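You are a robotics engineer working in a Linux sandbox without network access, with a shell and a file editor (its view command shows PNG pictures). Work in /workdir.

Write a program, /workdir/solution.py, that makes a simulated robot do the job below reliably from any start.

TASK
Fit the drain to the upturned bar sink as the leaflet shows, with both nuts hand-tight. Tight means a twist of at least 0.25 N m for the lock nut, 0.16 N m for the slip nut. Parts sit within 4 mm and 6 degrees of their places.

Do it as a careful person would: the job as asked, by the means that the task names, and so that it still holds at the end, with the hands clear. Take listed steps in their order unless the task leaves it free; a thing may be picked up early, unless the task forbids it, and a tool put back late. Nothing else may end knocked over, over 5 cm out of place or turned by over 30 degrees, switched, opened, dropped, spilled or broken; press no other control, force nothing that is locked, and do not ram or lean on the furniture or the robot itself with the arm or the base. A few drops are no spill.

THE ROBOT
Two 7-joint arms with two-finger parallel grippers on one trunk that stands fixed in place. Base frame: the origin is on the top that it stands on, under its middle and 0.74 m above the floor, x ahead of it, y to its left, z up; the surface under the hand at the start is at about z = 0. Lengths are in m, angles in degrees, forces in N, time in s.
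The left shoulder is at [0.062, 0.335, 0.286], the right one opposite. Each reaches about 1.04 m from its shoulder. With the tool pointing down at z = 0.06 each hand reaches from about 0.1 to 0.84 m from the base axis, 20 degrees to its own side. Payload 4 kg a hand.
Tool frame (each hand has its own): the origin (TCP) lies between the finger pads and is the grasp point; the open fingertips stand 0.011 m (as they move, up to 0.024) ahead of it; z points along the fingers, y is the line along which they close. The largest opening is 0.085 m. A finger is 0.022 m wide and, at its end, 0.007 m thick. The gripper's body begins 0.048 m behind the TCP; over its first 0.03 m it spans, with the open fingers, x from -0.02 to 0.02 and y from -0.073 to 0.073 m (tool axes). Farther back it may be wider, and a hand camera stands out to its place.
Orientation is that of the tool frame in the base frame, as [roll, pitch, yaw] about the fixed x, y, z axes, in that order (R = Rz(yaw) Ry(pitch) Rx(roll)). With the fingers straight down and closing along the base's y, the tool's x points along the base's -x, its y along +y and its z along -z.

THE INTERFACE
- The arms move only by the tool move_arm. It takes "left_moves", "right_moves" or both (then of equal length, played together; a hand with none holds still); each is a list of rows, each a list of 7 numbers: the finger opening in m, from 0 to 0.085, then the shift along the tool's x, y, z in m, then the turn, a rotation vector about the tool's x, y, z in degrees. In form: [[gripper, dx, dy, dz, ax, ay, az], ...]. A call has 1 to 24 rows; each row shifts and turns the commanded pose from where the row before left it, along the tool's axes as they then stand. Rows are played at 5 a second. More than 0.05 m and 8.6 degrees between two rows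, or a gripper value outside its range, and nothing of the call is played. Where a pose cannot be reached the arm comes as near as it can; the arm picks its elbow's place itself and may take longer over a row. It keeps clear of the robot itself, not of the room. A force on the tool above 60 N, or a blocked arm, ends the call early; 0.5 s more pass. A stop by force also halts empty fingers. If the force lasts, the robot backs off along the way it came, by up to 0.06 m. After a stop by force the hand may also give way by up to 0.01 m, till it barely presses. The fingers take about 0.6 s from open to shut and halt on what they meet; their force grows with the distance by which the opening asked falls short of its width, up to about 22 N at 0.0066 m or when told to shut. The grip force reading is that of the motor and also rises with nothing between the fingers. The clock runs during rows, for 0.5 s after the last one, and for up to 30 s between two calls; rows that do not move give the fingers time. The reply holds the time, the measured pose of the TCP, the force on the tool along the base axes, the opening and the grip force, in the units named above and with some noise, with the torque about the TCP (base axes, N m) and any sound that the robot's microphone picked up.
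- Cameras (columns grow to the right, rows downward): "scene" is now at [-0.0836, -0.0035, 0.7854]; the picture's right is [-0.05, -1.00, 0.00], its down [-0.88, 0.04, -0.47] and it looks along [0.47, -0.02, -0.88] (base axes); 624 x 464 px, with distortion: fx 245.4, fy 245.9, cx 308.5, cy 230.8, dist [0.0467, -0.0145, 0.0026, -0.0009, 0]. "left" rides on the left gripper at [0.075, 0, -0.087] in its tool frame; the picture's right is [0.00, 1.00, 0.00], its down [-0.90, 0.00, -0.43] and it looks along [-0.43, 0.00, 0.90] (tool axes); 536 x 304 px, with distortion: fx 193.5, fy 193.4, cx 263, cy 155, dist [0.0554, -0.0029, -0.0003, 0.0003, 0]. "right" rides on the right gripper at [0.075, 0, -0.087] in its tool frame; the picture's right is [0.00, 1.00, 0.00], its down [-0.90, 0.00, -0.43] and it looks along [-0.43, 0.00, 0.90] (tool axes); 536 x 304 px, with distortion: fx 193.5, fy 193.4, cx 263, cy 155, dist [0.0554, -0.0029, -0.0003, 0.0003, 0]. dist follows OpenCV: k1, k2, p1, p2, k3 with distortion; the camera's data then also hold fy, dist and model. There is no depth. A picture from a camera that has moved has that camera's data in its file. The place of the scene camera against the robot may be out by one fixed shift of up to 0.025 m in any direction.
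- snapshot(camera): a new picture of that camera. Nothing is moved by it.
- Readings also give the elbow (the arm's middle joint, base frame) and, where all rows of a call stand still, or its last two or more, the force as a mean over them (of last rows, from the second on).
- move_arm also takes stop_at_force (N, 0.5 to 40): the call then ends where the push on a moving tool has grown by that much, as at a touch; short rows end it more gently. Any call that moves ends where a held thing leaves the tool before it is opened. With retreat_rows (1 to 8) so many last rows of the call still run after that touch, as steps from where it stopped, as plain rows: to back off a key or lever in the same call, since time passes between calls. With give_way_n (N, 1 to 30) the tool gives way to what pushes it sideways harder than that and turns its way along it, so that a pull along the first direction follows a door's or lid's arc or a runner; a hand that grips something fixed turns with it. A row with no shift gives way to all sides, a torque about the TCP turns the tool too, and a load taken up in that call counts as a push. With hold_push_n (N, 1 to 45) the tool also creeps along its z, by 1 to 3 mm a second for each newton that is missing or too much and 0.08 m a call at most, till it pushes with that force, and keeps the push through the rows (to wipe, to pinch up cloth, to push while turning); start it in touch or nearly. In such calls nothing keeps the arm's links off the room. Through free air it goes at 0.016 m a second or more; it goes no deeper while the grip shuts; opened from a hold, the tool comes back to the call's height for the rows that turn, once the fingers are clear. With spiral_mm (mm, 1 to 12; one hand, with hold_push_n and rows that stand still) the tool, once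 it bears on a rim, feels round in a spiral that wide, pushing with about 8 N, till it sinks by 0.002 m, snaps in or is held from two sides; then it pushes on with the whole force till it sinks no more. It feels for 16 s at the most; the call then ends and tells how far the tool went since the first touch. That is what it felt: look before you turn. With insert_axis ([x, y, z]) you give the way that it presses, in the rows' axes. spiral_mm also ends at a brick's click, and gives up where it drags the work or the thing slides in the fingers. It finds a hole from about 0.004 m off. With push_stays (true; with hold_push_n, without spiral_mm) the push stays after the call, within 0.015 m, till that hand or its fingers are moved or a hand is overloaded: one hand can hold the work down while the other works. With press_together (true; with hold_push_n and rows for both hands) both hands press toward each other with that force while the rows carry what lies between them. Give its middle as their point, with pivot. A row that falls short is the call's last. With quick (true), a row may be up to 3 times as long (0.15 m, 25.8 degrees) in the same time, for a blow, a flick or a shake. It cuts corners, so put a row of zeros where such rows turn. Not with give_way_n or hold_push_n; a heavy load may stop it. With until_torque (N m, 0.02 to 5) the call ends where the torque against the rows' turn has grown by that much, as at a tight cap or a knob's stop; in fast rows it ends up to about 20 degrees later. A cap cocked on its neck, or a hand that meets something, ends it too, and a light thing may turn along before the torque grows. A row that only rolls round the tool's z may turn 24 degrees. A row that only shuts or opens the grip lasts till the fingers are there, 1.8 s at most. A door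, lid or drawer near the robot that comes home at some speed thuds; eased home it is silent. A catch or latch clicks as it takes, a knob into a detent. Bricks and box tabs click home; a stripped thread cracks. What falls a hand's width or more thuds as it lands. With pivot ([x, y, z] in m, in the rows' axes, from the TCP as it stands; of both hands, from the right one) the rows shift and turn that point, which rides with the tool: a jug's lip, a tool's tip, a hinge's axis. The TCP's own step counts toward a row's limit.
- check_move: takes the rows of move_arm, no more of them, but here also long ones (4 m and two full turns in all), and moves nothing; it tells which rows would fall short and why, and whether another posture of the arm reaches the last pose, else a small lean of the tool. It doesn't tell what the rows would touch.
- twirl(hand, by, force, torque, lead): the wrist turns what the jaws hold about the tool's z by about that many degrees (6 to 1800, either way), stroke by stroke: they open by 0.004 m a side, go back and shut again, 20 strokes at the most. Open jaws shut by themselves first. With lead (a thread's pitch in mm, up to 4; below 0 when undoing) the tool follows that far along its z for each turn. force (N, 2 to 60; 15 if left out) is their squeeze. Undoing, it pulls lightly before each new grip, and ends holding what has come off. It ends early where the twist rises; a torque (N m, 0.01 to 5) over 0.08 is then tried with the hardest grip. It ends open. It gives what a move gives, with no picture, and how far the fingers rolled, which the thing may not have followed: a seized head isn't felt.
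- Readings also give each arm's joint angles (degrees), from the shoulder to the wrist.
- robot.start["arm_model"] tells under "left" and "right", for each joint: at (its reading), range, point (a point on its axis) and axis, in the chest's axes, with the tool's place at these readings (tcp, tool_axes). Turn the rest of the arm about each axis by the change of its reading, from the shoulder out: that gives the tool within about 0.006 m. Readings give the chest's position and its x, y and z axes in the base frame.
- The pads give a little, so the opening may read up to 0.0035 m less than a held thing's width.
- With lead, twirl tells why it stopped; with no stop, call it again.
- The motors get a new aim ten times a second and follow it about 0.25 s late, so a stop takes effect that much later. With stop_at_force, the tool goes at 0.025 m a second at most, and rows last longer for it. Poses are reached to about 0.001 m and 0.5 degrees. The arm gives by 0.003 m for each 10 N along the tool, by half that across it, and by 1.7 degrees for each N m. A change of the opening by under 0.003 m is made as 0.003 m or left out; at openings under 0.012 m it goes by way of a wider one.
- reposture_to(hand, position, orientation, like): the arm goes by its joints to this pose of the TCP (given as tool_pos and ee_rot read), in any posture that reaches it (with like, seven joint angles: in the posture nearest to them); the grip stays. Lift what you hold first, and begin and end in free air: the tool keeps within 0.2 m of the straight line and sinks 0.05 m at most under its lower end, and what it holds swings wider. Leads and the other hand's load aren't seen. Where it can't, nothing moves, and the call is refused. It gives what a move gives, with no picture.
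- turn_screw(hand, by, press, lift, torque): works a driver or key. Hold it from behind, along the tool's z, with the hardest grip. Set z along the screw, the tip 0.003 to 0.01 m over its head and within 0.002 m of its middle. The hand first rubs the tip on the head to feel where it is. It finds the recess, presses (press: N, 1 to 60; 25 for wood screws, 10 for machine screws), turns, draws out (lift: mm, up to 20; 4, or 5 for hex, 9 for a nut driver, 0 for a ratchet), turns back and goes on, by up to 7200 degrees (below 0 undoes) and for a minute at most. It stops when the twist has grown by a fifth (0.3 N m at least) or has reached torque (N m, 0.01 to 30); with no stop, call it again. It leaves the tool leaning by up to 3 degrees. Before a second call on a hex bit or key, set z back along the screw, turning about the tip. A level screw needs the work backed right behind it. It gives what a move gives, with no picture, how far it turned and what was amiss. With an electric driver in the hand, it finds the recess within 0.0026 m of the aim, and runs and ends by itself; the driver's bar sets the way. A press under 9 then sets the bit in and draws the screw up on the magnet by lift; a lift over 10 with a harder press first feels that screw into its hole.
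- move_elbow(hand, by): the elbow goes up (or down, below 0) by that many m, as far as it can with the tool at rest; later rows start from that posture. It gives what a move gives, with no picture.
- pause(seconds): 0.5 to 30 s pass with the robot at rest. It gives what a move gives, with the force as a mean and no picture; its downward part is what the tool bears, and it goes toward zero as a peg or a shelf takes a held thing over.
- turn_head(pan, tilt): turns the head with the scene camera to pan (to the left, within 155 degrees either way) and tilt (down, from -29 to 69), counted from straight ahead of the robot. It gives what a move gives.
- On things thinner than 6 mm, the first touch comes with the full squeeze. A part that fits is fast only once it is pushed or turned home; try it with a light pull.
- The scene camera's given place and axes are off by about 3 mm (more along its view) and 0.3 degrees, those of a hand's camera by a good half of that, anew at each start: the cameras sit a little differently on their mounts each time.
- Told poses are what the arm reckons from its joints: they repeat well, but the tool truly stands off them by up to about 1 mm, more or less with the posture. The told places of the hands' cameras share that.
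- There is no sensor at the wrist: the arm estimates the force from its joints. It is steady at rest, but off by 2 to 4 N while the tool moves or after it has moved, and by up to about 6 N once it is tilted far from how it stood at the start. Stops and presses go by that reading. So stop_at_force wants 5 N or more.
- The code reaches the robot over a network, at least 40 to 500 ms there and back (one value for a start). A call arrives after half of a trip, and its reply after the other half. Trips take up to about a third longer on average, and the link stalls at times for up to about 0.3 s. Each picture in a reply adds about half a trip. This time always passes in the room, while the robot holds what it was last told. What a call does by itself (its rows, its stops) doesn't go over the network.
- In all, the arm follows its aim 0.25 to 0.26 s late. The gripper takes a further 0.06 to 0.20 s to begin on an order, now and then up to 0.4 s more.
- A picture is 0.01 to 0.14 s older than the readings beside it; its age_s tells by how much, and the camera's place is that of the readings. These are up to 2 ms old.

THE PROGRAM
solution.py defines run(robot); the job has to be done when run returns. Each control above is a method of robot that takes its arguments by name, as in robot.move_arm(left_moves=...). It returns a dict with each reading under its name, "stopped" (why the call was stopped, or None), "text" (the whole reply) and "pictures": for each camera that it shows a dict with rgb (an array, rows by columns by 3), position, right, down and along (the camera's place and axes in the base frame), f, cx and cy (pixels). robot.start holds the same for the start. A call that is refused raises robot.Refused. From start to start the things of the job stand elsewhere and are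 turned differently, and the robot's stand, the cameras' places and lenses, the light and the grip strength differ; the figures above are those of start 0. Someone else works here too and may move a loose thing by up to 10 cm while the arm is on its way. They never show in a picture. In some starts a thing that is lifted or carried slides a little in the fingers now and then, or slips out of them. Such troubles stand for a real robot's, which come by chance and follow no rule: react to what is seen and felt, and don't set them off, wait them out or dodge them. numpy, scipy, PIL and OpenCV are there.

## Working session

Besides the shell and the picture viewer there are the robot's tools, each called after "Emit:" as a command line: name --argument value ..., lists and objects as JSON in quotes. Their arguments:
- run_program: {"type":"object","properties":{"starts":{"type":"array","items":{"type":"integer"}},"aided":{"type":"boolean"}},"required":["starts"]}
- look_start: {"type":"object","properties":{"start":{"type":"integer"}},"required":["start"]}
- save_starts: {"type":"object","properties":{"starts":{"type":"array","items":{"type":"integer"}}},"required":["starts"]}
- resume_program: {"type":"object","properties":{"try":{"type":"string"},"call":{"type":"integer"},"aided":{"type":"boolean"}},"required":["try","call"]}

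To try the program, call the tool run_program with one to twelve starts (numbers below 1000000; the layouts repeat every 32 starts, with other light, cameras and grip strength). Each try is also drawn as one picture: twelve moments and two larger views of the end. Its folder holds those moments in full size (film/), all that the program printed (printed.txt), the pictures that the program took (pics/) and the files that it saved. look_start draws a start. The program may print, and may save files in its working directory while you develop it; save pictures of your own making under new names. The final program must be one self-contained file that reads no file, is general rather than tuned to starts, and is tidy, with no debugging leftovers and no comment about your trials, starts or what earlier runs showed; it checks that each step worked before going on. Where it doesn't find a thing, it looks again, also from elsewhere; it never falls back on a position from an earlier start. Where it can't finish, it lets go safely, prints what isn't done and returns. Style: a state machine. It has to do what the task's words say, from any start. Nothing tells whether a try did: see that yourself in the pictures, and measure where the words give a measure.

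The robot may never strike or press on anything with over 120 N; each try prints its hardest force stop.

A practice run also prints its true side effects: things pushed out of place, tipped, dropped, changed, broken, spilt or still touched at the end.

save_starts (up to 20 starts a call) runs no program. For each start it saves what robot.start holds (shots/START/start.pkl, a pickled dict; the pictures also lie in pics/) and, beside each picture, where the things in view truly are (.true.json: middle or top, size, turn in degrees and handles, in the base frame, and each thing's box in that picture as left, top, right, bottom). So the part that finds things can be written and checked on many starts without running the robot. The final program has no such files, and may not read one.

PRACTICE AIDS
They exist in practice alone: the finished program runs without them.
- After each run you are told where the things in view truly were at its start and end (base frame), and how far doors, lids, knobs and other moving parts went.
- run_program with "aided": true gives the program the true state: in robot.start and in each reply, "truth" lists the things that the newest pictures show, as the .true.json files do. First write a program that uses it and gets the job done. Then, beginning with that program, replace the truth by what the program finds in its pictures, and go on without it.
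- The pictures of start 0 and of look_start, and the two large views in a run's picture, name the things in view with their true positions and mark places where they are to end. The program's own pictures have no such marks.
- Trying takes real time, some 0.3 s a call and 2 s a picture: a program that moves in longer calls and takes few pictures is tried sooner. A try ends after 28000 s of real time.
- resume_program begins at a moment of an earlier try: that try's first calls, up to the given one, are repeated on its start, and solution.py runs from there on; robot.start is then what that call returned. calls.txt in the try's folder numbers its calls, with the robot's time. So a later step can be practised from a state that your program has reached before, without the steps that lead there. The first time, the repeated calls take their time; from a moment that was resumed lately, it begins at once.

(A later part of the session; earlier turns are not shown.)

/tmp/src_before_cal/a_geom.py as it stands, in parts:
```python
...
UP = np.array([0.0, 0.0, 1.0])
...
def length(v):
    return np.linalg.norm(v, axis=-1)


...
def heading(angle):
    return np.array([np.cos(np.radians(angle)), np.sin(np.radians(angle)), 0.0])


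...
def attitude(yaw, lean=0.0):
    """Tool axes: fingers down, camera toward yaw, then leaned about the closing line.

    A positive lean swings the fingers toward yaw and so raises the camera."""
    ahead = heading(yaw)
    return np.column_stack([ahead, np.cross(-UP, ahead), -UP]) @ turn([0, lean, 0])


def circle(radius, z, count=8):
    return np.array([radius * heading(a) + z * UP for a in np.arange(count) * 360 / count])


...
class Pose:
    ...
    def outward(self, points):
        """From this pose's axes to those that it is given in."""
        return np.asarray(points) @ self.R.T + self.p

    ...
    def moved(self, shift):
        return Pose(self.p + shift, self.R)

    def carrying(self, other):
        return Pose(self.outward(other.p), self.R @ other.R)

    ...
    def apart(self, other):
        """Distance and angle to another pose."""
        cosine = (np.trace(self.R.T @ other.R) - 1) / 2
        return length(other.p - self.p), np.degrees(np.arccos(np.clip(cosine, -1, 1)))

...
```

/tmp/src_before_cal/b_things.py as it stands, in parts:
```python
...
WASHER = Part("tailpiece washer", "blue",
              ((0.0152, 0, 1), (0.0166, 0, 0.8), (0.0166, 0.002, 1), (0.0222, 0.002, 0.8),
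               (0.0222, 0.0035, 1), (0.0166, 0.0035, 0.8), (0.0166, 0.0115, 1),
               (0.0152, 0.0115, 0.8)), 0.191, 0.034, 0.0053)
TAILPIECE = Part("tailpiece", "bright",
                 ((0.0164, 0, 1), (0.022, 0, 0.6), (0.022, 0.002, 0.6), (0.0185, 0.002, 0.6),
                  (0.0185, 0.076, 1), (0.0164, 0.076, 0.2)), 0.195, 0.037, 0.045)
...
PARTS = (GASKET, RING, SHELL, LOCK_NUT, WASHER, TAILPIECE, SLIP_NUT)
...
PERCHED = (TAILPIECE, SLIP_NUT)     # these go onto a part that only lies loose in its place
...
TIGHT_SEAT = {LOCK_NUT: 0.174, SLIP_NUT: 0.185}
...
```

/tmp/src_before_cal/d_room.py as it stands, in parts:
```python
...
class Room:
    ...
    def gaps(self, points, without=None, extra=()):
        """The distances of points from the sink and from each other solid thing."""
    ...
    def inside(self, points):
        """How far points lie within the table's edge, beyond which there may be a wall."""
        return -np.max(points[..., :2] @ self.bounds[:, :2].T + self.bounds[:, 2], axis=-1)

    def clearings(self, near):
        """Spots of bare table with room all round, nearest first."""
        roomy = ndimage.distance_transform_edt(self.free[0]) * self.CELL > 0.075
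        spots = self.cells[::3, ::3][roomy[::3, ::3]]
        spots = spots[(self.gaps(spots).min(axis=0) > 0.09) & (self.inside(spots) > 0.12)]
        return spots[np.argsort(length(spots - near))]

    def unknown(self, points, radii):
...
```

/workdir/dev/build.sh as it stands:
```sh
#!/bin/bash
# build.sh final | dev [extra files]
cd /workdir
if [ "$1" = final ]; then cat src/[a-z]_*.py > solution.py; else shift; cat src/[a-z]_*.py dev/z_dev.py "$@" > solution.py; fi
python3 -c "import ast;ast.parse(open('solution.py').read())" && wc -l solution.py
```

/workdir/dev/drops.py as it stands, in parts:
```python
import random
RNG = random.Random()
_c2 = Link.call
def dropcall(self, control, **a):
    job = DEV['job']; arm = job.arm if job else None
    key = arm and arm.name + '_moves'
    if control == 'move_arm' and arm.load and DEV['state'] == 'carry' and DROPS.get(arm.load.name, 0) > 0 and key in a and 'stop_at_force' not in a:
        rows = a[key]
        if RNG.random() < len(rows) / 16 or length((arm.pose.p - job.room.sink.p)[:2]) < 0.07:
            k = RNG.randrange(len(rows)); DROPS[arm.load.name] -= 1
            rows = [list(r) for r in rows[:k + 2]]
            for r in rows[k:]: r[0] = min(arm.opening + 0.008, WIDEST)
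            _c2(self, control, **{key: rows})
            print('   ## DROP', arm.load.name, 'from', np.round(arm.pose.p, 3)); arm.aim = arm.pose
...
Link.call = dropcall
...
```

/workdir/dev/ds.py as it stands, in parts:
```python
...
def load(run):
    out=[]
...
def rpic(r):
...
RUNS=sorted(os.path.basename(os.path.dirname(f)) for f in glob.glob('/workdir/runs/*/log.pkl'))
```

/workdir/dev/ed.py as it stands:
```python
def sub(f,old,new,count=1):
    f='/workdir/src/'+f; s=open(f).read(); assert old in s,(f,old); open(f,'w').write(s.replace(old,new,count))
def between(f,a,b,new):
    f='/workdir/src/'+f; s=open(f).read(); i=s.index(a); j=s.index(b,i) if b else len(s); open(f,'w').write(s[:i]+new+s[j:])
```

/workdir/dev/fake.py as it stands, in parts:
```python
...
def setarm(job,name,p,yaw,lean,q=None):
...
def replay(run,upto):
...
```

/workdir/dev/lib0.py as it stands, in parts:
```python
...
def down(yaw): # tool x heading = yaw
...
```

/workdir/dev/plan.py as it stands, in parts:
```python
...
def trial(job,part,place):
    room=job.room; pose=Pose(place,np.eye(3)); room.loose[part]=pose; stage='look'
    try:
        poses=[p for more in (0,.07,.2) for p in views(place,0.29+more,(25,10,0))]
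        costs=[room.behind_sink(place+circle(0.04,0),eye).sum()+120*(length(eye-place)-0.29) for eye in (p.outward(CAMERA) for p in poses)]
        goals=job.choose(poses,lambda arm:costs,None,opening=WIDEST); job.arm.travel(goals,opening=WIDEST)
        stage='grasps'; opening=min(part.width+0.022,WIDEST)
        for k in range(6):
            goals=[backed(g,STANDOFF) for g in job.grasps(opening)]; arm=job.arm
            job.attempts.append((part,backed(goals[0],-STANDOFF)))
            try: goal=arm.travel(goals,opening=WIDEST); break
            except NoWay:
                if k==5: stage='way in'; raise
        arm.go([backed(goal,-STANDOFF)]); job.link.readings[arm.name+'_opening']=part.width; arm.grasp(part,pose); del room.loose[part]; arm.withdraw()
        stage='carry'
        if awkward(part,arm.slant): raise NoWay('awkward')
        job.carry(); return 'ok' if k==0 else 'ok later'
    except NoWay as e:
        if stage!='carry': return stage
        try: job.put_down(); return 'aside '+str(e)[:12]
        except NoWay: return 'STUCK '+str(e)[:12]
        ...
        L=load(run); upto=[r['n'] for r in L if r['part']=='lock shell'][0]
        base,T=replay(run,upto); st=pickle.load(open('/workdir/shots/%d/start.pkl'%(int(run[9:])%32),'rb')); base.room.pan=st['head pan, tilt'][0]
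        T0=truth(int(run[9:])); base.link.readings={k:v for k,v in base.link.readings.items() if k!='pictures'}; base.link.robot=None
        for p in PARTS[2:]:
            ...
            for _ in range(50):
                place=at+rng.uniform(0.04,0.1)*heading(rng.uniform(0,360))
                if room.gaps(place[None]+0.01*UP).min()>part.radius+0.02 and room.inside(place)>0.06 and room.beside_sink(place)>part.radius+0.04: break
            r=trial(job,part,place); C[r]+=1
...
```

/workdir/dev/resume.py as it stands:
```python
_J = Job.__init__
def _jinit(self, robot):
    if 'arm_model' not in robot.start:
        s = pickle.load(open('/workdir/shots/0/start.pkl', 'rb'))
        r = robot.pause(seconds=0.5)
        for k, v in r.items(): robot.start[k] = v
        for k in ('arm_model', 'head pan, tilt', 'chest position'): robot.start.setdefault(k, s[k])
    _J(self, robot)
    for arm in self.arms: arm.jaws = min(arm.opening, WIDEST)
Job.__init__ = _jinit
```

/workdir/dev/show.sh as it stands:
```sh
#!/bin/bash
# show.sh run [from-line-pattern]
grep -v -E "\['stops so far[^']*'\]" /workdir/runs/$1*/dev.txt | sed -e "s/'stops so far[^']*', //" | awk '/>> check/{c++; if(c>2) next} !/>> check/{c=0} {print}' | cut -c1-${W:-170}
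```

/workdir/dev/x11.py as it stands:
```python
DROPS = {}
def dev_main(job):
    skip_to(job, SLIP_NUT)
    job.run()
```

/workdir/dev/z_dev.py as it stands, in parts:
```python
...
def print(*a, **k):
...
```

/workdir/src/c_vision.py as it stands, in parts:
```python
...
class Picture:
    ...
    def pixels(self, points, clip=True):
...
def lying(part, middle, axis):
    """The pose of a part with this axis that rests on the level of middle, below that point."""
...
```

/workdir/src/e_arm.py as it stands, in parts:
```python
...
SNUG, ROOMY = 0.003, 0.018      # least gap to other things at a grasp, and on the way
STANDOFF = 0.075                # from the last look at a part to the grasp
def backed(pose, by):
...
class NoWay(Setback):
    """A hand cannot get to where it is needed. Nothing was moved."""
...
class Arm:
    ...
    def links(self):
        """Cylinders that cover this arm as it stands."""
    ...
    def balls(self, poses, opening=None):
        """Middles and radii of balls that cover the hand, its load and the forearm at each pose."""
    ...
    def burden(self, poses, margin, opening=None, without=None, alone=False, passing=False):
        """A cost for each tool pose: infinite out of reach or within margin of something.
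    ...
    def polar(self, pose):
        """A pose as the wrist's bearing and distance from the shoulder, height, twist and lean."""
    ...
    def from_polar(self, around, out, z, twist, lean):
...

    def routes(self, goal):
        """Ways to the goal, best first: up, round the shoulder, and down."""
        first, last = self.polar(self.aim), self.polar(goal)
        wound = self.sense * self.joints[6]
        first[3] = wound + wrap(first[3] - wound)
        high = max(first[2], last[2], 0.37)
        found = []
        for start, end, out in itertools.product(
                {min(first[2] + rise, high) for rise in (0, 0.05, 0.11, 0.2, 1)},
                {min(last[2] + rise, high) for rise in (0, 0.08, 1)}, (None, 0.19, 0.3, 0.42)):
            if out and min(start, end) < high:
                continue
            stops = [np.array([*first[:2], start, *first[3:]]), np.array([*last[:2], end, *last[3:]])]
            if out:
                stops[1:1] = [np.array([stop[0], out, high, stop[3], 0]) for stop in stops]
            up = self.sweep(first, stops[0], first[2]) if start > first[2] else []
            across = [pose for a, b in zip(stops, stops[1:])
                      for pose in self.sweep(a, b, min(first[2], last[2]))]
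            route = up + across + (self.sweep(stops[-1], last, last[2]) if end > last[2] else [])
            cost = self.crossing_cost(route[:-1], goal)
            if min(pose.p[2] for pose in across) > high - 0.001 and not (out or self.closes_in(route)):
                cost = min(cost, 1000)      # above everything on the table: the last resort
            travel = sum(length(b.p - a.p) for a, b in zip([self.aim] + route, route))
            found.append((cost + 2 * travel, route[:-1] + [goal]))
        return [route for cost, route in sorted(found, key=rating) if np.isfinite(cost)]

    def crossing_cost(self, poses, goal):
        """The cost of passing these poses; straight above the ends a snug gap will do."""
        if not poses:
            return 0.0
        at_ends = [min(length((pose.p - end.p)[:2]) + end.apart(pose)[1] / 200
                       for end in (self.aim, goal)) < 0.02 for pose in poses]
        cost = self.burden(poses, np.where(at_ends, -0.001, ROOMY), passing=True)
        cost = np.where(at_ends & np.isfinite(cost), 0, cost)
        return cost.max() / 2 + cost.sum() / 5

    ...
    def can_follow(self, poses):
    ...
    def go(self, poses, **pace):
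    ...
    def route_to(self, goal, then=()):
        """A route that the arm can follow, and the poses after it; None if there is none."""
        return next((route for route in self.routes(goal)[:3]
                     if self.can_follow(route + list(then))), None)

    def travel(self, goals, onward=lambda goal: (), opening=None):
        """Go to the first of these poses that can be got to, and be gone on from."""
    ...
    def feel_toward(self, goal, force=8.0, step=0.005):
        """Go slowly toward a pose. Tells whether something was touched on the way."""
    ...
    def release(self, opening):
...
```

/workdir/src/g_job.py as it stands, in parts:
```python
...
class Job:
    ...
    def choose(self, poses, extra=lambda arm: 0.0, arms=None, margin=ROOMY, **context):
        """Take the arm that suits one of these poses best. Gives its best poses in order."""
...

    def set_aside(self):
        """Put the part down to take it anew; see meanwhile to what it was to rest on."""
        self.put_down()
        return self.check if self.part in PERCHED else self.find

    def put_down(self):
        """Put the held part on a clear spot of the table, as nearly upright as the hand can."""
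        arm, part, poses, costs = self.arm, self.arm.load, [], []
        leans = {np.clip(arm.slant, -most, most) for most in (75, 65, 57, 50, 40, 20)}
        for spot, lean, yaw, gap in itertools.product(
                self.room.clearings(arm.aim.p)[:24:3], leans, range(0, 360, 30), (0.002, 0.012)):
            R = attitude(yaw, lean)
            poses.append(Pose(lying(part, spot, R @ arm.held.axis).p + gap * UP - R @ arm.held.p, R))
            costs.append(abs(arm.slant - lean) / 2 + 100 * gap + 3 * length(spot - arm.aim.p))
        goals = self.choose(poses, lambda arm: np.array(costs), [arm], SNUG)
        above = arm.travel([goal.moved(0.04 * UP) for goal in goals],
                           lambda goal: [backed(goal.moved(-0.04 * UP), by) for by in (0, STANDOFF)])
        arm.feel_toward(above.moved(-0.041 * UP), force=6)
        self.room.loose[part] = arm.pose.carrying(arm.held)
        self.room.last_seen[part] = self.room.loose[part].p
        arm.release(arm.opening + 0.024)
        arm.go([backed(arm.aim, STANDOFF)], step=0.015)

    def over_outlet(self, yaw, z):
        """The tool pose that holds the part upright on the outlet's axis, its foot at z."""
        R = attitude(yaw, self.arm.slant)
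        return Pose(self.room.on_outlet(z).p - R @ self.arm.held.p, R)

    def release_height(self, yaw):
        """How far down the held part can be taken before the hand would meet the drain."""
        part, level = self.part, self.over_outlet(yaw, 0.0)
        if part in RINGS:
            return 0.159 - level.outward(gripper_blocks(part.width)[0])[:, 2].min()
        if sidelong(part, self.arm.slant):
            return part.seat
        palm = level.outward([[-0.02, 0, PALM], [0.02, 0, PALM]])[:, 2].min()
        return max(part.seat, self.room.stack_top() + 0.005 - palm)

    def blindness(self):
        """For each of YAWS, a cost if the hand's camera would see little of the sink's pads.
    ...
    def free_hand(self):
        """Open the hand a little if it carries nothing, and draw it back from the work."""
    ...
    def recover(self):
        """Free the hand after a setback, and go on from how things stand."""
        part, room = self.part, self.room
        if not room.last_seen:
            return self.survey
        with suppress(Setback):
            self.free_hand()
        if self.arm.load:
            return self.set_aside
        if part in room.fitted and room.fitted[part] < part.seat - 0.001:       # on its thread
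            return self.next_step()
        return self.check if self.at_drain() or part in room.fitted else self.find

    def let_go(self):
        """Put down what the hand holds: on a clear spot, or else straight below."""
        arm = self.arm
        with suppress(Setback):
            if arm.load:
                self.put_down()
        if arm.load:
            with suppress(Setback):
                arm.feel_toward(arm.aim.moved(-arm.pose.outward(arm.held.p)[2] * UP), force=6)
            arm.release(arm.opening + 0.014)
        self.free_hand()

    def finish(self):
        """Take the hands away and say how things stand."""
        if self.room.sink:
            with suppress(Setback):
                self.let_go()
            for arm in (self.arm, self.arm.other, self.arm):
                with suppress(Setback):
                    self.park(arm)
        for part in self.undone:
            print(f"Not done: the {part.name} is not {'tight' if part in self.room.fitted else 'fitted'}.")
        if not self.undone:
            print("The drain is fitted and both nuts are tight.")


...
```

```bash
cd /workdir/dev && sed -i "s|place=at+rng.uniform(0.04,0.1)\*heading(rng.uniform(0,360))|place=at+rng.uniform(0.04,float(os.environ.get('R',0.1)))*heading(rng.uniform(0,360))|; s|room.beside_sink(place)>part.radius+0.04: break|room.beside_sink(place)>part.radius+0.04 and room.unknown(place[None,None],np.zeros(1))[0,0]>part.radius+0.01: break|" plan.py && (R=0.2 python3 plan.py 300 2 091_start84 091_start88 > /tmp/p1.txt 2>&1 &) ; R=0.2 timeout 560 python3 plan.py 300 2 049_start63 085_start73 2>&1 | tail -40; sleep 20; cat /tmp/p1.txt
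```

```text
   tailpiece [ 0.015 -0.233  0.   ] aside the left han left [ 0.049 -0.175  0.144] 180 -8
   tailpiece [-0.009 -0.236  0.   ] aside the left han left [ 0.086 -0.137  0.144] 180 -8
049_start63 {'ok': 298, 'aside the left han': 2} 152s
   tailpiece [-0.11  -0.221  0.   ] aside the left han left [-0.074 -0.25   0.144] 180 8
   tailpiece washer [0.017 0.231 0.   ] aside the right ha right [-0.021  0.2    0.105] 180 -8
   tailpiece washer [-0.05   0.256  0.   ] aside the right ha right [-0.012  0.163  0.104] 180 0
   tailpiece [ 0.007 -0.214  0.   ] aside the left han left [-0.074 -0.212  0.144] 0 -8
   tailpiece [-0.112 -0.222  0.   ] aside the left han left [-0.074 -0.25   0.144] 180 8
   tailpiece [-0.094 -0.18   0.   ] aside the left han left [-0.074 -0.175  0.144] 180 8
   lock nut [-0.061 -0.182  0.   ] aside the left han left [ 0.4   -0.025  0.097] -60 0
   tailpiece [ 0.027 -0.22   0.   ] aside the left han left [-0.074 -0.212  0.144] 0 -8
   tailpiece [-0.137 -0.222  0.   ] aside the left han left [-0.101 -0.212  0.143] 180 16
   tailpiece washer [-0.048  0.298  0.   ] STUCK the right ha right [-0.047  0.3    0.07 ] 240 -8
   tailpiece washer [-0.021  0.274  0.   ] look right [ 0.26 -0.53  0.38] -45 0
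   tailpiece [-0.026 -0.254  0.   ] aside the left han left [-0.113 -0.182  0.144] -30 -8
085_start73 {'ok': 288, 'aside the left han': 8, 'aside the right ha': 2, 'STUCK the right ha': 1, 'look': 1} 169s
   tailpiece washer [-0.12  -0.244  0.   ] aside the left han left [-0.056 -0.175  0.1  ] 180 24
   tailpiece washer [-0.01  -0.228  0.   ] aside the left han left [-0.012 -0.212  0.104] 180 0
   tailpiece washer [-0.044 -0.287  0.   ] look left [0.26 0.53 0.38] 45 0
   tailpiece [-0.029 -0.27   0.   ] look left [0.26 0.53 0.38] 45 0
   tailpiece washer [-0.035 -0.267  0.   ] look left [0.26 0.53 0.38] 45 0
   tailpiece [-0.034 -0.25   0.   ] aside the left han left [-0.05  -0.212  0.144] 180 0
   tailpiece [-0.077 -0.1    0.   ] aside the left han left [-0.053 -0.175  0.14 ] 0 -24
   tailpiece washer [ 0.008 -0.255  0.   ] look left [0.26 0.53 0.38] 45 0
   tailpiece [-0.035 -0.261  0.   ] look left [0.26 0.53 0.38] 45 0
   tailpiece washer [-0.063 -0.23   0.   ] aside the left han left [-0.042 -0.212  0.105] 180 8
   tailpiece [ 0.015 -0.241  0.   ] STUCK the left han left [ 0.012 -0.241  0.109] 165 -8
   lock shell [-0.068  0.244  0.   ] aside the right ha right [-0.112  0.163  0.129] 180 8
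   tailpiece washer [-0.047 -0.28   0.   ] look left [0.26 0.53 0.38] 45 0
   tailpiece [-0.063 -0.276  0.   ] look left [0.26 0.53 0.38] 45 0
091_start84 {'ok': 285, 'aside the left han': 5, 'ok later': 1, 'look': 7, 'STUCK the left han': 1, 'aside the right ha': 1} 161s
   lock shell [ 0.006 -0.219  0.   ] aside the left han left [-0.026 -0.212  0.129] 180 -8
   lock shell [-0.005 -0.217  0.   ] aside the left han left [-0.026 -0.212  0.129] 180 -8
   lock shell [-0.012 -0.212  0.   ] aside the left han left [-0.026 -0.212  0.129] 180 -8
091_start88 {'ok': 296, 'aside the left han': 3, 'ok later': 1} 152s
```

```bash
cd /workdir/dev && cat > e.py <<'EOF'
from ed import *
sub('e_arm.py','(None, 0.19, 0.3, 0.42))','(None, 0.19, 0.3, 0.42, 0.5))')
sub('d_room.py','''    def clearings(self, near):
        """Spots of bare table with room all round, nearest first."""''','''    def clearings(self, near, shoulder):
        """Spots of bare table with room all round and in easy reach of a shoulder, nearest first."""''')
sub('d_room.py','''        spots = spots[(self.gaps(spots).min(axis=0) > 0.09) & (self.inside(spots) > 0.12)]
''','''        spots = spots[(self.gaps(spots).min(axis=0) > 0.09) & (self.inside(spots) > 0.12)
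                      & (np.abs(length((spots - shoulder)[:, :2]) - 0.43) < 0.2) & (spots[:, 0] > 0)]
''')
sub('g_job.py','self.room.clearings(arm.aim.p)[:24:3]','self.room.clearings(arm.aim.p, arm.shoulder)[:24:3]')
EOF
python3 e.py;  (R=0.2 python3 plan.py 300 2 091_start84 091_start88 > /tmp/p1.txt 2>&1 &) ; R=0.2 timeout 560 python3 plan.py 300 2 049_start63 085_start73 2>&1 | tail -40; sleep 20; cat /tmp/p1.txt
```

```text
049_start63 {'ok': 300} 159s
   tailpiece washer [-0.05   0.256  0.   ] STUCK the right ha right [-0.05   0.256  0.068] 225 0
   tailpiece washer [-0.048  0.298  0.   ] STUCK the right ha right [-0.047  0.3    0.07 ] 240 -8
   tailpiece washer [-0.021  0.274  0.   ] STUCK the right ha right [-0.02   0.276  0.07 ] 240 -8
085_start73 {'ok': 297, 'STUCK the right ha': 3} 193s
   tailpiece washer [-0.12  -0.244  0.   ] STUCK the left han left [-0.119 -0.243  0.071] 195 24
   tailpiece washer [-0.01  -0.228  0.   ] STUCK the left han left [-0.01  -0.228  0.068] 165 0
   tailpiece [-0.037 -0.296  0.   ] STUCK the left han left [-0.039 -0.294  0.109] 120 -8
   tailpiece washer [-0.044 -0.287  0.   ] STUCK the left han left [-0.043 -0.289  0.07 ] 120 -8
   tailpiece [-0.029 -0.27   0.   ] STUCK the left han left [-0.032 -0.268  0.109] 150 -8
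   tailpiece washer [-0.035 -0.267  0.   ] STUCK the left han left [-0.033 -0.268  0.07 ] 150 -8
   tailpiece [-0.077 -0.1    0.   ] STUCK the left han left [-0.076 -0.105  0.11 ] -75 -24
   tailpiece washer [ 0.008 -0.255  0.   ] STUCK the left han left [ 0.009 -0.255  0.071] 165 -16
   tailpiece washer [-0.063 -0.23   0.   ] STUCK the left han left [-0.065 -0.23   0.07 ] 180 8
   tailpiece [ 0.015 -0.241  0.   ] STUCK the left han left [ 0.012 -0.241  0.109] 165 -8
   tailpiece washer [-0.047 -0.28   0.   ] STUCK the left han left [-0.046 -0.281  0.07 ] 120 -8
   tailpiece [-0.063 -0.276  0.   ] STUCK the left han left [-0.064 -0.273  0.109] -75 8
091_start84 {'ok': 288, 'STUCK the left han': 12} 180s
   tailpiece [0.02  0.241 0.   ] aside the right ha right [0.011 0.163 0.144] 180 -8
091_start88 {'ok': 299, 'aside the right ha': 1} 174s
```

```bash
cd /workdir/dev && cat > t.py <<'EOF'
from plan import *
run='091_start84'
L=load(run); upto=[r['n'] for r in L if r['part']=='lock shell'][0]
base,T=replay(run,upto); st=pickle.load(open('/workdir/shots/%d/start.pkl'%(int(run[9:])%32),'rb')); base.room.pan=st['head pan, tilt'][0]; print('pan',base.room.pan)
base.link.readings={k:v for k,v in base.link.readings.items() if k!='pictures'}; base.link.robot=None
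for a,s in zip(base.arms,(1,-1)): setarm(base,a.name,a.shoulder*[1,1,0]+[0.2,0.2*s,0.38],45*s,0,[0]*7)
_t=Arm.travel
def tr(self,*a,**k):
    g=_t(self,*a,**k); print('  travel',self.name,np.round(g.p,3),np.round(self.polar(g),2)); return g
Arm.travel=tr
for part,place in ((WASHER,(-0.063,-0.23,0)),(TAILPIECE,(-0.077,-0.1,0)),(WASHER,(-0.01,-0.228,0)),(TAILPIECE,(-0.029,-0.27,0))):
    job=copy.deepcopy(base,{id(p):p for p in PARTS}); room=job.room; room.loose={}
    for p in PARTS[:PARTS.index(part)]: room.fitted[p]=TIGHT_SEAT.get(p,p.seat); job.tight.add(p)
    print(trial(job,part,np.array(place))); arm=job.arm; f=arm.polar(arm.aim); print(np.round(f,2))
    for z in (0.1,0.15,0.2,0.25,0.3,0.37):
        row=''
        for out in (f[1],0.52,0.5,0.47,0.42):
            pose=arm.from_polar(f[0],out,z,f[3],f[4]); P,r=arm.balls([pose]); g=(room.gaps(P,None,arm.other.links())-r).min(axis=-1)[:,0]
            row+=' %6.1f(%d %.3f)'%(arm.burden([pose],ROOMY,passing=True)[0],g.argmin(),g.min())
        print(z,row)
EOF
python3 t.py
```

```text
pan 15.4
  travel left [-0.038 -0.216  0.179] [-88.22   0.48   0.18 -61.78  25.  ]
  travel left [-0.055 -0.23   0.104] [-97.27   0.56   0.1  -82.73   8.  ]
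STUCK the left han
[-9.832e+01  5.700e-01  7.000e-02 -8.168e+01  8.000e+00]
0.1     0.9(5 0.020)    0.0(1 0.031)    0.0(1 0.029)    1.2(1 0.032)    inf(1 0.000)
0.15     inf(5 0.016)    0.0(1 0.036)    0.0(1 0.037)    0.1(1 0.041)    inf(1 -0.000)
0.2     inf(5 0.013)    0.0(1 0.042)    0.0(1 0.045)    0.0(1 0.038)    inf(1 -0.008)
0.25     inf(5 0.009)    0.0(5 0.045)    0.0(1 0.054)    0.0(1 0.033)    inf(1 -0.014)
0.3     inf(5 0.006)    0.0(5 0.041)    0.0(5 0.058)    0.0(1 0.030)    inf(1 -0.017)
0.37     inf(5 -0.004)    0.2(5 0.024)    0.0(5 0.039)    0.0(1 0.028)    inf(1 -0.014)
  travel left [-0.042 -0.135  0.175] [-102.32    0.48    0.17   57.32    0.  ]
  travel left [-0.068 -0.134  0.139] [-99.26   0.59   0.14  24.26 -24.  ]
STUCK the left han
[-100.53    0.57    0.11   25.53  -24.  ]
0.1    10.7(1 0.029)    inf(1 0.000)    inf(1 0.000)    inf(1 -0.020)    inf(1 -0.045)
0.15     5.0(1 0.028)    inf(1 0.000)    inf(1 -0.007)    inf(1 -0.028)    inf(1 -0.045)
0.2     1.2(1 0.029)    inf(1 0.004)    inf(1 -0.015)    inf(1 -0.028)    inf(1 -0.042)
0.25     0.7(5 0.028)    inf(1 -0.000)    inf(1 -0.020)    inf(1 -0.028)    inf(1 -0.039)
0.3     0.8(5 0.025)    inf(1 -0.002)    inf(1 -0.020)    inf(1 -0.028)    inf(1 -0.027)
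0.37     inf(5 0.014)    inf(1 -0.001)    inf(1 -0.014)    inf(1 -0.017)    inf(1 -0.010)
  travel left [ 0.01  -0.208  0.179] [-84.53   0.45   0.18 -50.47  25.  ]
  travel left [-0.01  -0.228  0.104] [-97.15   0.56   0.1  -97.85   0.  ]
STUCK the left han
[-9.715e+01  5.600e-01  7.000e-02 -9.785e+01  0.000e+00]
0.1     inf(5 0.014)    0.0(1 0.039)    0.0(1 0.037)    0.8(1 0.032)    inf(1 -0.017)
0.15     inf(5 0.011)    0.0(1 0.044)    0.0(1 0.045)    0.0(1 0.029)    inf(1 -0.020)
0.2     inf(5 0.007)    0.0(5 0.042)    0.0(1 0.053)    0.1(1 0.026)    inf(1 -0.019)
0.25     inf(5 0.004)    0.0(5 0.039)    0.0(1 0.054)    0.1(1 0.026)    inf(1 -0.014)
0.3     inf(5 0.000)    0.0(5 0.036)    0.0(5 0.054)    0.0(1 0.027)    inf(1 -0.014)
0.37     inf(5 -0.011)    inf(5 0.017)    0.0(5 0.033)    0.0(1 0.032)    inf(1 -0.014)
  travel left [-0.072 -0.245  0.175] [-102.96    0.59    0.17 -107.04    0.  ]
  travel left [-0.041 -0.263  0.143] [-103.58    0.59    0.14 -106.42   -8.  ]
STUCK the left han
[-102.61    0.59    0.11 -107.39   -8.  ]
0.1     inf(4 0.014)    inf(1 0.002)    inf(1 0.001)    inf(1 0.006)    inf(1 -0.021)
0.15     inf(5 0.014)    inf(1 0.008)    inf(1 0.010)    3.9(1 0.020)    inf(1 -0.028)
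0.2     inf(5 0.011)    inf(1 0.015)    0.7(1 0.020)    inf(1 0.017)    inf(1 -0.030)
0.25     inf(5 0.007)    0.3(1 0.023)    0.0(1 0.030)    inf(1 0.014)    inf(1 -0.027)
0.3     inf(5 0.003)    0.0(1 0.031)    0.0(1 0.039)    inf(1 0.014)    inf(1 -0.024)
0.37     inf(5 -0.002)    0.0(1 0.040)    0.0(1 0.040)    inf(1 0.017)    inf(1 -0.025)
```

```bash
cd /workdir/dev && cat > e.py <<'EOF'
from ed import *
sub('e_arm.py','''    def routes(self, goal):
        """Ways to the goal, best first: up, round the shoulder, and down."""
        first, last = self.polar(self.aim), self.polar(goal)''','''    def routes(self, origin, goal):
        """Ways to the goal from here or nearby, best first: up, round the shoulder, and down."""
        first, last = self.polar(origin), self.polar(goal)''')
sub('e_arm.py','self.crossing_cost(route[:-1], goal)','self.crossing_cost(route[:-1], (origin, goal))')
sub('e_arm.py','zip([self.aim] + route, route))','zip([origin] + route, route))')
sub('e_arm.py','''    def crossing_cost(self, poses, goal):''','''    def detours(self, goal):
        """Ways to the goal that begin with a step aside, to get out of a narrow place."""
        steps = [[self.aim.moved(share * step) for share in (0.3, 0.6, 1)]
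                 for step in np.vstack([circle(0.05, 0.08), circle(0.08, 0.18)])]
        costs = [self.burden(step, SNUG, passing=True).sum() for step in steps]
        return [steps[k] + route for k in np.argsort(costs) if np.isfinite(costs[k])
                for route in self.routes(steps[k][-1], goal)[:1]]

    def crossing_cost(self, poses, ends):''')
sub('e_arm.py','''        at_ends = [min(length((pose.p - end.p)[:2]) + end.apart(pose)[1] / 200
                       for end in (self.aim, goal)) < 0.02 for pose in poses]''','''        at_ends = [min(length((pose.p - end.p)[:2]) + end.apart(pose)[1] / 200 for end in ends) < 0.02
                   for pose in poses]''')
sub('e_arm.py','''        return next((route for route in self.routes(goal)[:3]
                     if self.can_follow(route + list(then))), None)''','''        routes = self.routes(self.aim, goal) or self.detours(goal)
        return next((route for route in routes[:3] if self.can_follow(route + list(then))), None)''')
sub('d_room.py',''' < 0.2) & (spots[:, 0] > 0)]''',''' < 0.2)]''')
EOF
python3 e.py;  (R=0.2 python3 plan.py 300 2 091_start84 091_start88 > /tmp/p1.txt 2>&1 &) ; R=0.2 timeout 560 python3 plan.py 300 2 049_start63 085_start73 2>&1 | tail -40; sleep 20; cat /tmp/p1.txt
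```

```text
049_start63 {'ok': 300} 180s
085_start73 {'ok': 300} 196s
   tailpiece [-0.063 -0.276  0.   ] aside the left han left [-0.038 -0.206  0.144] 210 8
091_start84 {'ok': 299, 'aside the left han': 1} 196s
091_start88 {'ok': 300} 147s
```

```bash
cd /workdir/dev && cat > e.py <<'EOF'
from ed import *
between('g_job.py','    def set_aside(self','    def over_outlet(self','''    def set_aside(self):
        """Put the part down to take it anew; see meanwhile to what it was to rest on."""
        try:
            self.put_on_clearing()
        except NoWay:
            self.put_below()
        return self.check if self.part in PERCHED else self.find

    def put_on_clearing(self):
        """Put the held part on a clear spot of the table, as nearly upright as the hand can."""
        arm, part, poses, costs = self.arm, self.arm.load, [], []
        leans = {np.clip(arm.slant, -most, most) for most in (75, 65, 57, 50, 40, 20)}
        spots = self.room.clearings(arm.aim.p, arm.shoulder)[:24:3]
        for spot, lean, yaw, gap in itertools.product(spots, leans, range(0, 360, 30), (0.002, 0.012)):
            R = attitude(yaw, lean)
            poses.append(Pose(lying(part, spot, R @ arm.held.axis).p + gap * UP - R @ arm.held.p, R))
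            costs.append(abs(arm.slant - lean) / 2 + 100 * gap + 3 * length(spot - arm.aim.p))
        if not poses:
            raise NoWay("there is no clear spot on the table")
        goals = self.choose(poses, lambda arm: np.array(costs), [arm], SNUG)
        above = arm.travel([goal.moved(0.04 * UP) for goal in goals],
                           lambda goal: [backed(goal.moved(-0.04 * UP), by) for by in (0, STANDOFF)])
        self.put_down(above.moved(-0.041 * UP))

    def put_below(self):
        """Put the held part down where the hand is, and be wary of this grasp from now on."""
        goal = self.arm.aim.moved(-self.arm.pose.outward(self.arm.held.p)[2] * UP)
        self.attempts.append((self.part, goal))
        self.put_down(goal)

    def put_down(self, goal):
        arm, part = self.arm, self.arm.load
        arm.feel_toward(goal, force=6)
        self.room.loose[part] = arm.pose.carrying(arm.held)
        self.room.last_seen[part] = self.room.loose[part].p
        arm.release(arm.opening + 0.024)
        arm.go([backed(arm.aim, STANDOFF)], step=0.015)

''')
between('g_job.py','    def let_go(self','    def finish(self','')
sub('g_job.py','''            with suppress(Setback):
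                self.let_go()
''','''            for put in (self.put_on_clearing, self.put_below):
                with suppress(Setback):
                    if self.arm.load:
                        put()
            with suppress(Setback):
                self.free_hand()
''')
sub('g_job.py','"""Take the hands away and say how things stand."""','"""Put down what is held, take the hands away and say how things stand."""')
EOF
python3 e.py; sed -i 's/job.put_down()/job.put_on_clearing()/' plan.py; cd ..; awk 'length>110' src/*; W=150 dev/show.sh 091_start81 | awk '/carry \[tailpiece washer/{f=1} /find \[tailpiece\]/{f=0} f'; W=150 dev/show.sh 091_start87 | awk '/carry \[tailpiece washer/{f=1} /find \[tailpiece\]/{f=0} f'
```

```text
== carry [tailpiece washer] call 246 t=541
    249 right travel [ 0.307 -0.077  0.248] yaw -30 lean -8 q [27, 12, -14, 105, -5, 65, -69]
== lower [tailpiece washer] call 249 t=547
    250 fit_held kept at [309.8, -77.9, 218.8] tilt 0 err [-1.2, 1.1, -0.4] (true tilt 0)
    250 locate_sink True [310.1, -78.1] yaw 89.9 err [0.1, 0.9]
     >> 252 move_arm ['stopped in row 6 (right hand): the force on the tool changed by as much as was asked; the commanded pose now l']
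    252 right feel_toward True left [-0.5, -0.2, -6.1] F [0.2, 1.2, 2.1] foot 0.1931
== check [tailpiece washer] call 254 t=555
    257 right travel [ 0.347 -0.099  0.296] yaw -30 lean -12 q [21, 14, -12, 94, -8, 78, -60]
    258 locate_sink True [310.2, -78.0] yaw 90.0 err [0.2, 1.0]
    258 fit_seated tailpiece washer [1.9, 1.0, 0.4] tilt 7 true [0.312, -0.079, 0.198] [0.191, 0.205] tilt 4 yaw -159.0
The tailpiece washer is not in its place.
== fetch [tailpiece washer] call 258 t=558
== pick [tailpiece washer] call 258 t=558
    262 right travel [ 0.3   -0.079  0.294] yaw 15 lean 7 q [47, 3, -4, 106, 6, 66, -38]
    263 again 0.98 at [312.0, -77.5, 191.4] tilt 7 err [-0.7, 1.4, -0.9] (true tilt 4)
    266 right feel_toward False left [-0.1, -0.0, 0.9] F [-0.7, 0.2, 1.3]
    268 again 0.95 at [311.4, -77.5, 191.4] tilt 7 err [-1.3, 1.3, -0.9] (true tilt 4)
    269 right grasp opening 0.0344 force 30.0 held [0.2, 0.0, 29.1] slant -0
    270 right feel_toward False left [0.4, -0.0, 0.3] F [-0.5, 0.5, -0.4] foot 0.2072
== carry [tailpiece washer] call 270 t=578
    273 right travel [ 0.31  -0.078  0.247] yaw 15 lean -0 q [42, 10, -3, 107, 0, 63, -30]
== lower [tailpiece washer] call 273 t=581
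    274 fit_held kept at [310.0, -77.6, 217.4] tilt 0 err [-0.0, 0.3, -0.8] (true tilt 2)
    274 locate_sink True [309.9, -77.8] yaw 90.1 err [-0.1, 1.2]
     >> 276 move_arm ['stopped in row 6 (right hand): the force on the tool changed by as much as was asked; the commanded pose now l']
    276 right feel_toward True left [0.2, -0.6, -4.9] F [-1.2, -0.1, 0.0] foot 0.1919
== check [tailpiece washer] call 278 t=588
    281 right travel [ 0.351 -0.067  0.296] yaw 15 lean -12 q [39, 20, 2, 85, -5, 86, -22]
    282 locate_sink True [309.7, -77.6] yaw 90.0 err [-0.3, 1.4]
    282 fit_seated tailpiece washer [0.0, 0.0, 0.0] tilt 0 true [0.31, -0.078, 0.198] [0.19, 0.205] tilt 4 yaw -159.0
== carry [tailpiece washer] call 238 t=490
    241 right travel [ 0.36  -0.032  0.248] yaw 30 lean -8 q [51, 24, 11, 87, -6, 77, -9]
== lower [tailpiece washer] call 241 t=496
    242 fit_held kept at [362.1, -30.7, 218.2] tilt 0 err [0.1, 0.3, -0.0] (true tilt 0)
    242 locate_sink True [361.7, -30.7] yaw 90.2 err [0.7, -0.7]
     >> 244 move_arm ['stopped in row 6 (right hand): the force on the tool changed by as much as was asked; the commanded pose now l']
    244 right feel_toward True left [-1.1, -0.3, -6.0] F [-0.5, -0.3, 1.9] foot 0.1930
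== check [tailpiece washer] call 246 t=502
    249 right travel [ 0.399 -0.009  0.296] yaw 30 lean -12 q [47, 31, 10, 68, -7, 93, -8]
    250 locate_sink True [362.0, -30.2] yaw 90.2 err [1.0, -0.2]
    250 fit_seated tailpiece washer [1.7, -0.6, -0.1] tilt 6 true [0.363, -0.031, 0.198] [0.19, 0.205] tilt 4 yaw 10.0
The tailpiece washer is not in its place.
== fetch [tailpiece washer] call 250 t=505
== pick [tailpiece washer] call 250 t=505
    253 right travel [ 0.355 -0.036  0.294] yaw 0 lean 5 q [58, 12, 16, 96, -2, 67, -42]
    254 again 0.98 at [363.5, -31.0, 190.9] tilt 6 err [-0.1, -0.3, -1.4] (true tilt 4)
    257 right feel_toward False left [0.4, 0.5, -0.6] F [1.0, 0.1, 0.7]
    260 again 0.95 at [363.2, -31.2, 190.9] tilt 6 err [-0.3, -0.4, -1.4] (true tilt 4)
    261 right grasp opening 0.0339 force 36.2 held [-0.9, 0.0, 29.5] slant -0
    262 right feel_toward False left [-0.5, -0.5, 0.4] F [0.0, -0.2, -0.6] foot 0.2066
== carry [tailpiece washer] call 262 t=520
    265 right travel [ 0.363 -0.03   0.247] yaw 0 lean -0 q [55, 19, 14, 95, -5, 67, -39]
== lower [tailpiece washer] call 265 t=523
    266 fit_held kept at [362.1, -29.6, 218.4] tilt 0 err [0.1, 0.4, -1.8] (true tilt 1)
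    266 locate_sink True [361.8, -30.6] yaw 90.2 err [0.8, -0.6]
    268 right feel_toward False left [0.1, -0.5, -2.2] F [-0.2, -1.4, 5.4] foot 0.1892
== check [tailpiece washer] call 270 t=529
    273 right travel [ 0.404 -0.031  0.296] yaw 0 lean -12 q [45, 28, 16, 73, -14, 90, -30]
    274 locate_sink True [361.9, -30.4] yaw 90.1 err [0.9, -0.4]
    274 fit_seated tailpiece washer [0.0, 0.0, 0.0] tilt 0 true [0.361, -0.03, 0.196] [0.191, 0.202] tilt 0 yaw 11.0
```

```bash
cd /workdir && sed 's/SLIP_NUT/SHELL/' dev/x11.py > dev/x13.py && dev/build.sh dev dev/drops.py dev/resume.py dev/x13.py
```

```text
2268 solution.py
```

Emit:
resume_program --try "091_start84" --call 131 --aided true

```text
start 84: the program ran to its end; ended at 1009 s after 371 calls; force stops 0; side effects: none; picture: runs/092_start84/film.png
truly, at the start (base frame, m): rubber gasket middle [0.617, 0.423, 0.02], turned -136.0 degrees; friction ring middle [0.52, 0.328, 0.019], turned -136.0 degrees; lock shell middle [0.002, 0.19, 0.021], turned -30.0 degrees; tailpiece washer middle [0.018, -0.124, 0.006], turned -67.0 degrees; flanged tailpiece middle [0.099, -0.165, 0.038], turned -41.0 degrees; lock nut middle [0.126, 0.031, 0.005], turned 127.0 degrees; slip nut middle [0.244, -0.104, 0.008], turned -48.0 degrees; bar sink middle [0.304, 0.149, 0.097], turned -135.0 degrees; seal rest middle [0.568, 0.376, 0.009], turned -136.0 degrees; drain leaflet middle [0.76, 0.252, 0.133], turned -126.0 degrees
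truly, at the end (base frame, m): rubber gasket middle [0.303, 0.15, 0.129], turned -135.0 degrees; friction ring middle [0.304, 0.148, 0.131], turned -133.0 degrees; lock shell middle [0.304, 0.149, 0.153], turned -33.0 degrees; flanged tailpiece middle [0.304, 0.149, 0.233], turned -44.0 degrees; lock nut middle [0.304, 0.149, 0.178], turned 104.0 degrees; slip nut middle [0.304, 0.149, 0.193], turned -35.0 degrees
The drain is fitted and both nuts are tight.
```

```bash
cd /workdir && cat runs/08[5-9]*/dev.txt runs/09*/dev.txt | grep -o "heard: [a-z, ]*" | sort | uniq -c; grep -h "twirl" runs/091_start8[0-3]/dev.txt | grep -i "twist\|torque" | cut -c1-330 | head -5; grep -h " stroke " runs/091_start80/dev.txt | tail -5 | cut -c1-120
cd dev; cat > t.py <<'EOF'
from ds import *
ims=[]
for run in [x for x in RUNS if x[:3] in ('085','091','053','049')]:
    best=None
    for r in load(run):
        t=r['truth'].get('drain leaflet')
        if not t or r['hand'] is not None or r['n']>60: continue
        p=rpic(r); c=np.array(t['centre']); u=heading(t['yaw']); n=heading(t['yaw']+90)
        if n@(p.camera.p-c)<0: n,u=-n,-u
        a,b=np.meshgrid(np.linspace(-1,1,200),np.linspace(1,0,140))
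        P=c*[1,1,0]+a[...,None]*0.21*(-u)+b[...,None]*0.265*UP+(0.0965-0.11*b[...,None])*n
        uv=p.pixels(P).astype(np.float32); im=cv2.remap(p.bgr,uv[...,0],uv[...,1],cv2.INTER_CUBIC)
        s=cv2.Laplacian(im,cv2.CV_32F).std()
        if best is None or s>best[0]: best=(s,im)
    if best: im=best[1].copy(); cv2.putText(im,str(int(run[9:])%32),(2,135),0,0.5,(0,0,255),2); ims.append((int(run[9:])%32,best[0],im))
D={}
for k,s,im in ims:
    if k not in D or s>D[k][0]: D[k]=(s,im)
ims=[D[k][1] for k in sorted(D)]; ims+=[ims[0]*0]*(-len(ims)%6)
cv2.imwrite('m.png',np.vstack([np.hstack(ims[i:i+6]) for i in range(0,len(ims),6)])); print(len(D))
EOF
python3 t.py
```

```text
      7 heard: thud
     >> 233 twirl ['fingers rolled: 11.0', 'strokes: 2', 'stopped: the twist at the wrist rose to the torque asked for']
     >> 220 twirl ['fingers rolled: 1.0', 'strokes: 2', 'stopped: the twist at the wrist rose to the torque asked for']
     >> 242 twirl ['fingers rolled: 17.0', 'strokes: 2', 'stopped: the twist at the wrist rose to the torque asked for']
     >> 210 twirl ['fingers rolled: 12.0', 'strokes: 2', 'stopped: the twist at the wrist rose to the torque asked for']
    414 right stroke 90 False opening 0.0577 Mz 0.26 F [-8.6, -1.5, 0.2] q [12, 95, 32]
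    420 right stroke 90 False opening 0.0571 Mz 0.31 F [-7.4, -0.7, 0.1] q [12, 95, 32]
    425 right stroke 45 True opening 0.0571 Mz 0.06 F [1.3, 1.7, -1.6] q [35, 72, 41]
    430 right stroke 0 True opening 0.0571 Mz -0.18 F [1.6, 2.1, -2.4] q [66, 49, 43]
    435 right stroke 3 True opening 0.0571 Mz -0.16 F [1.3, 3.3, -2.5] q [64, 51, 42]
27
```

View /workdir/dev/m.png

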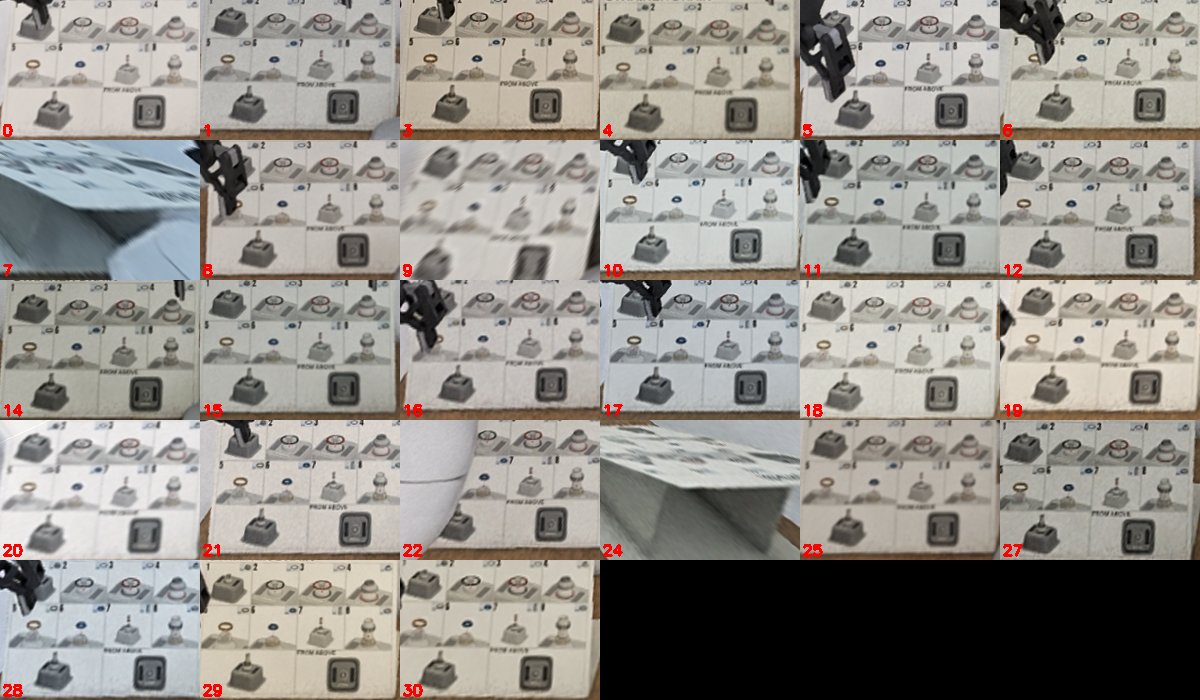

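```bash
cd /workdir && dev/build.sh final && python3 -m pyflakes solution.py 2>&1 | head; awk 'length>110' solution.py | wc -l; grep -n "open(\|pickle\|truth\|DEV" solution.py | head; cp solution.py dev/final_v1.py
```

```text
2108 solution.py
python3.13: No module named pyflakes
0
```

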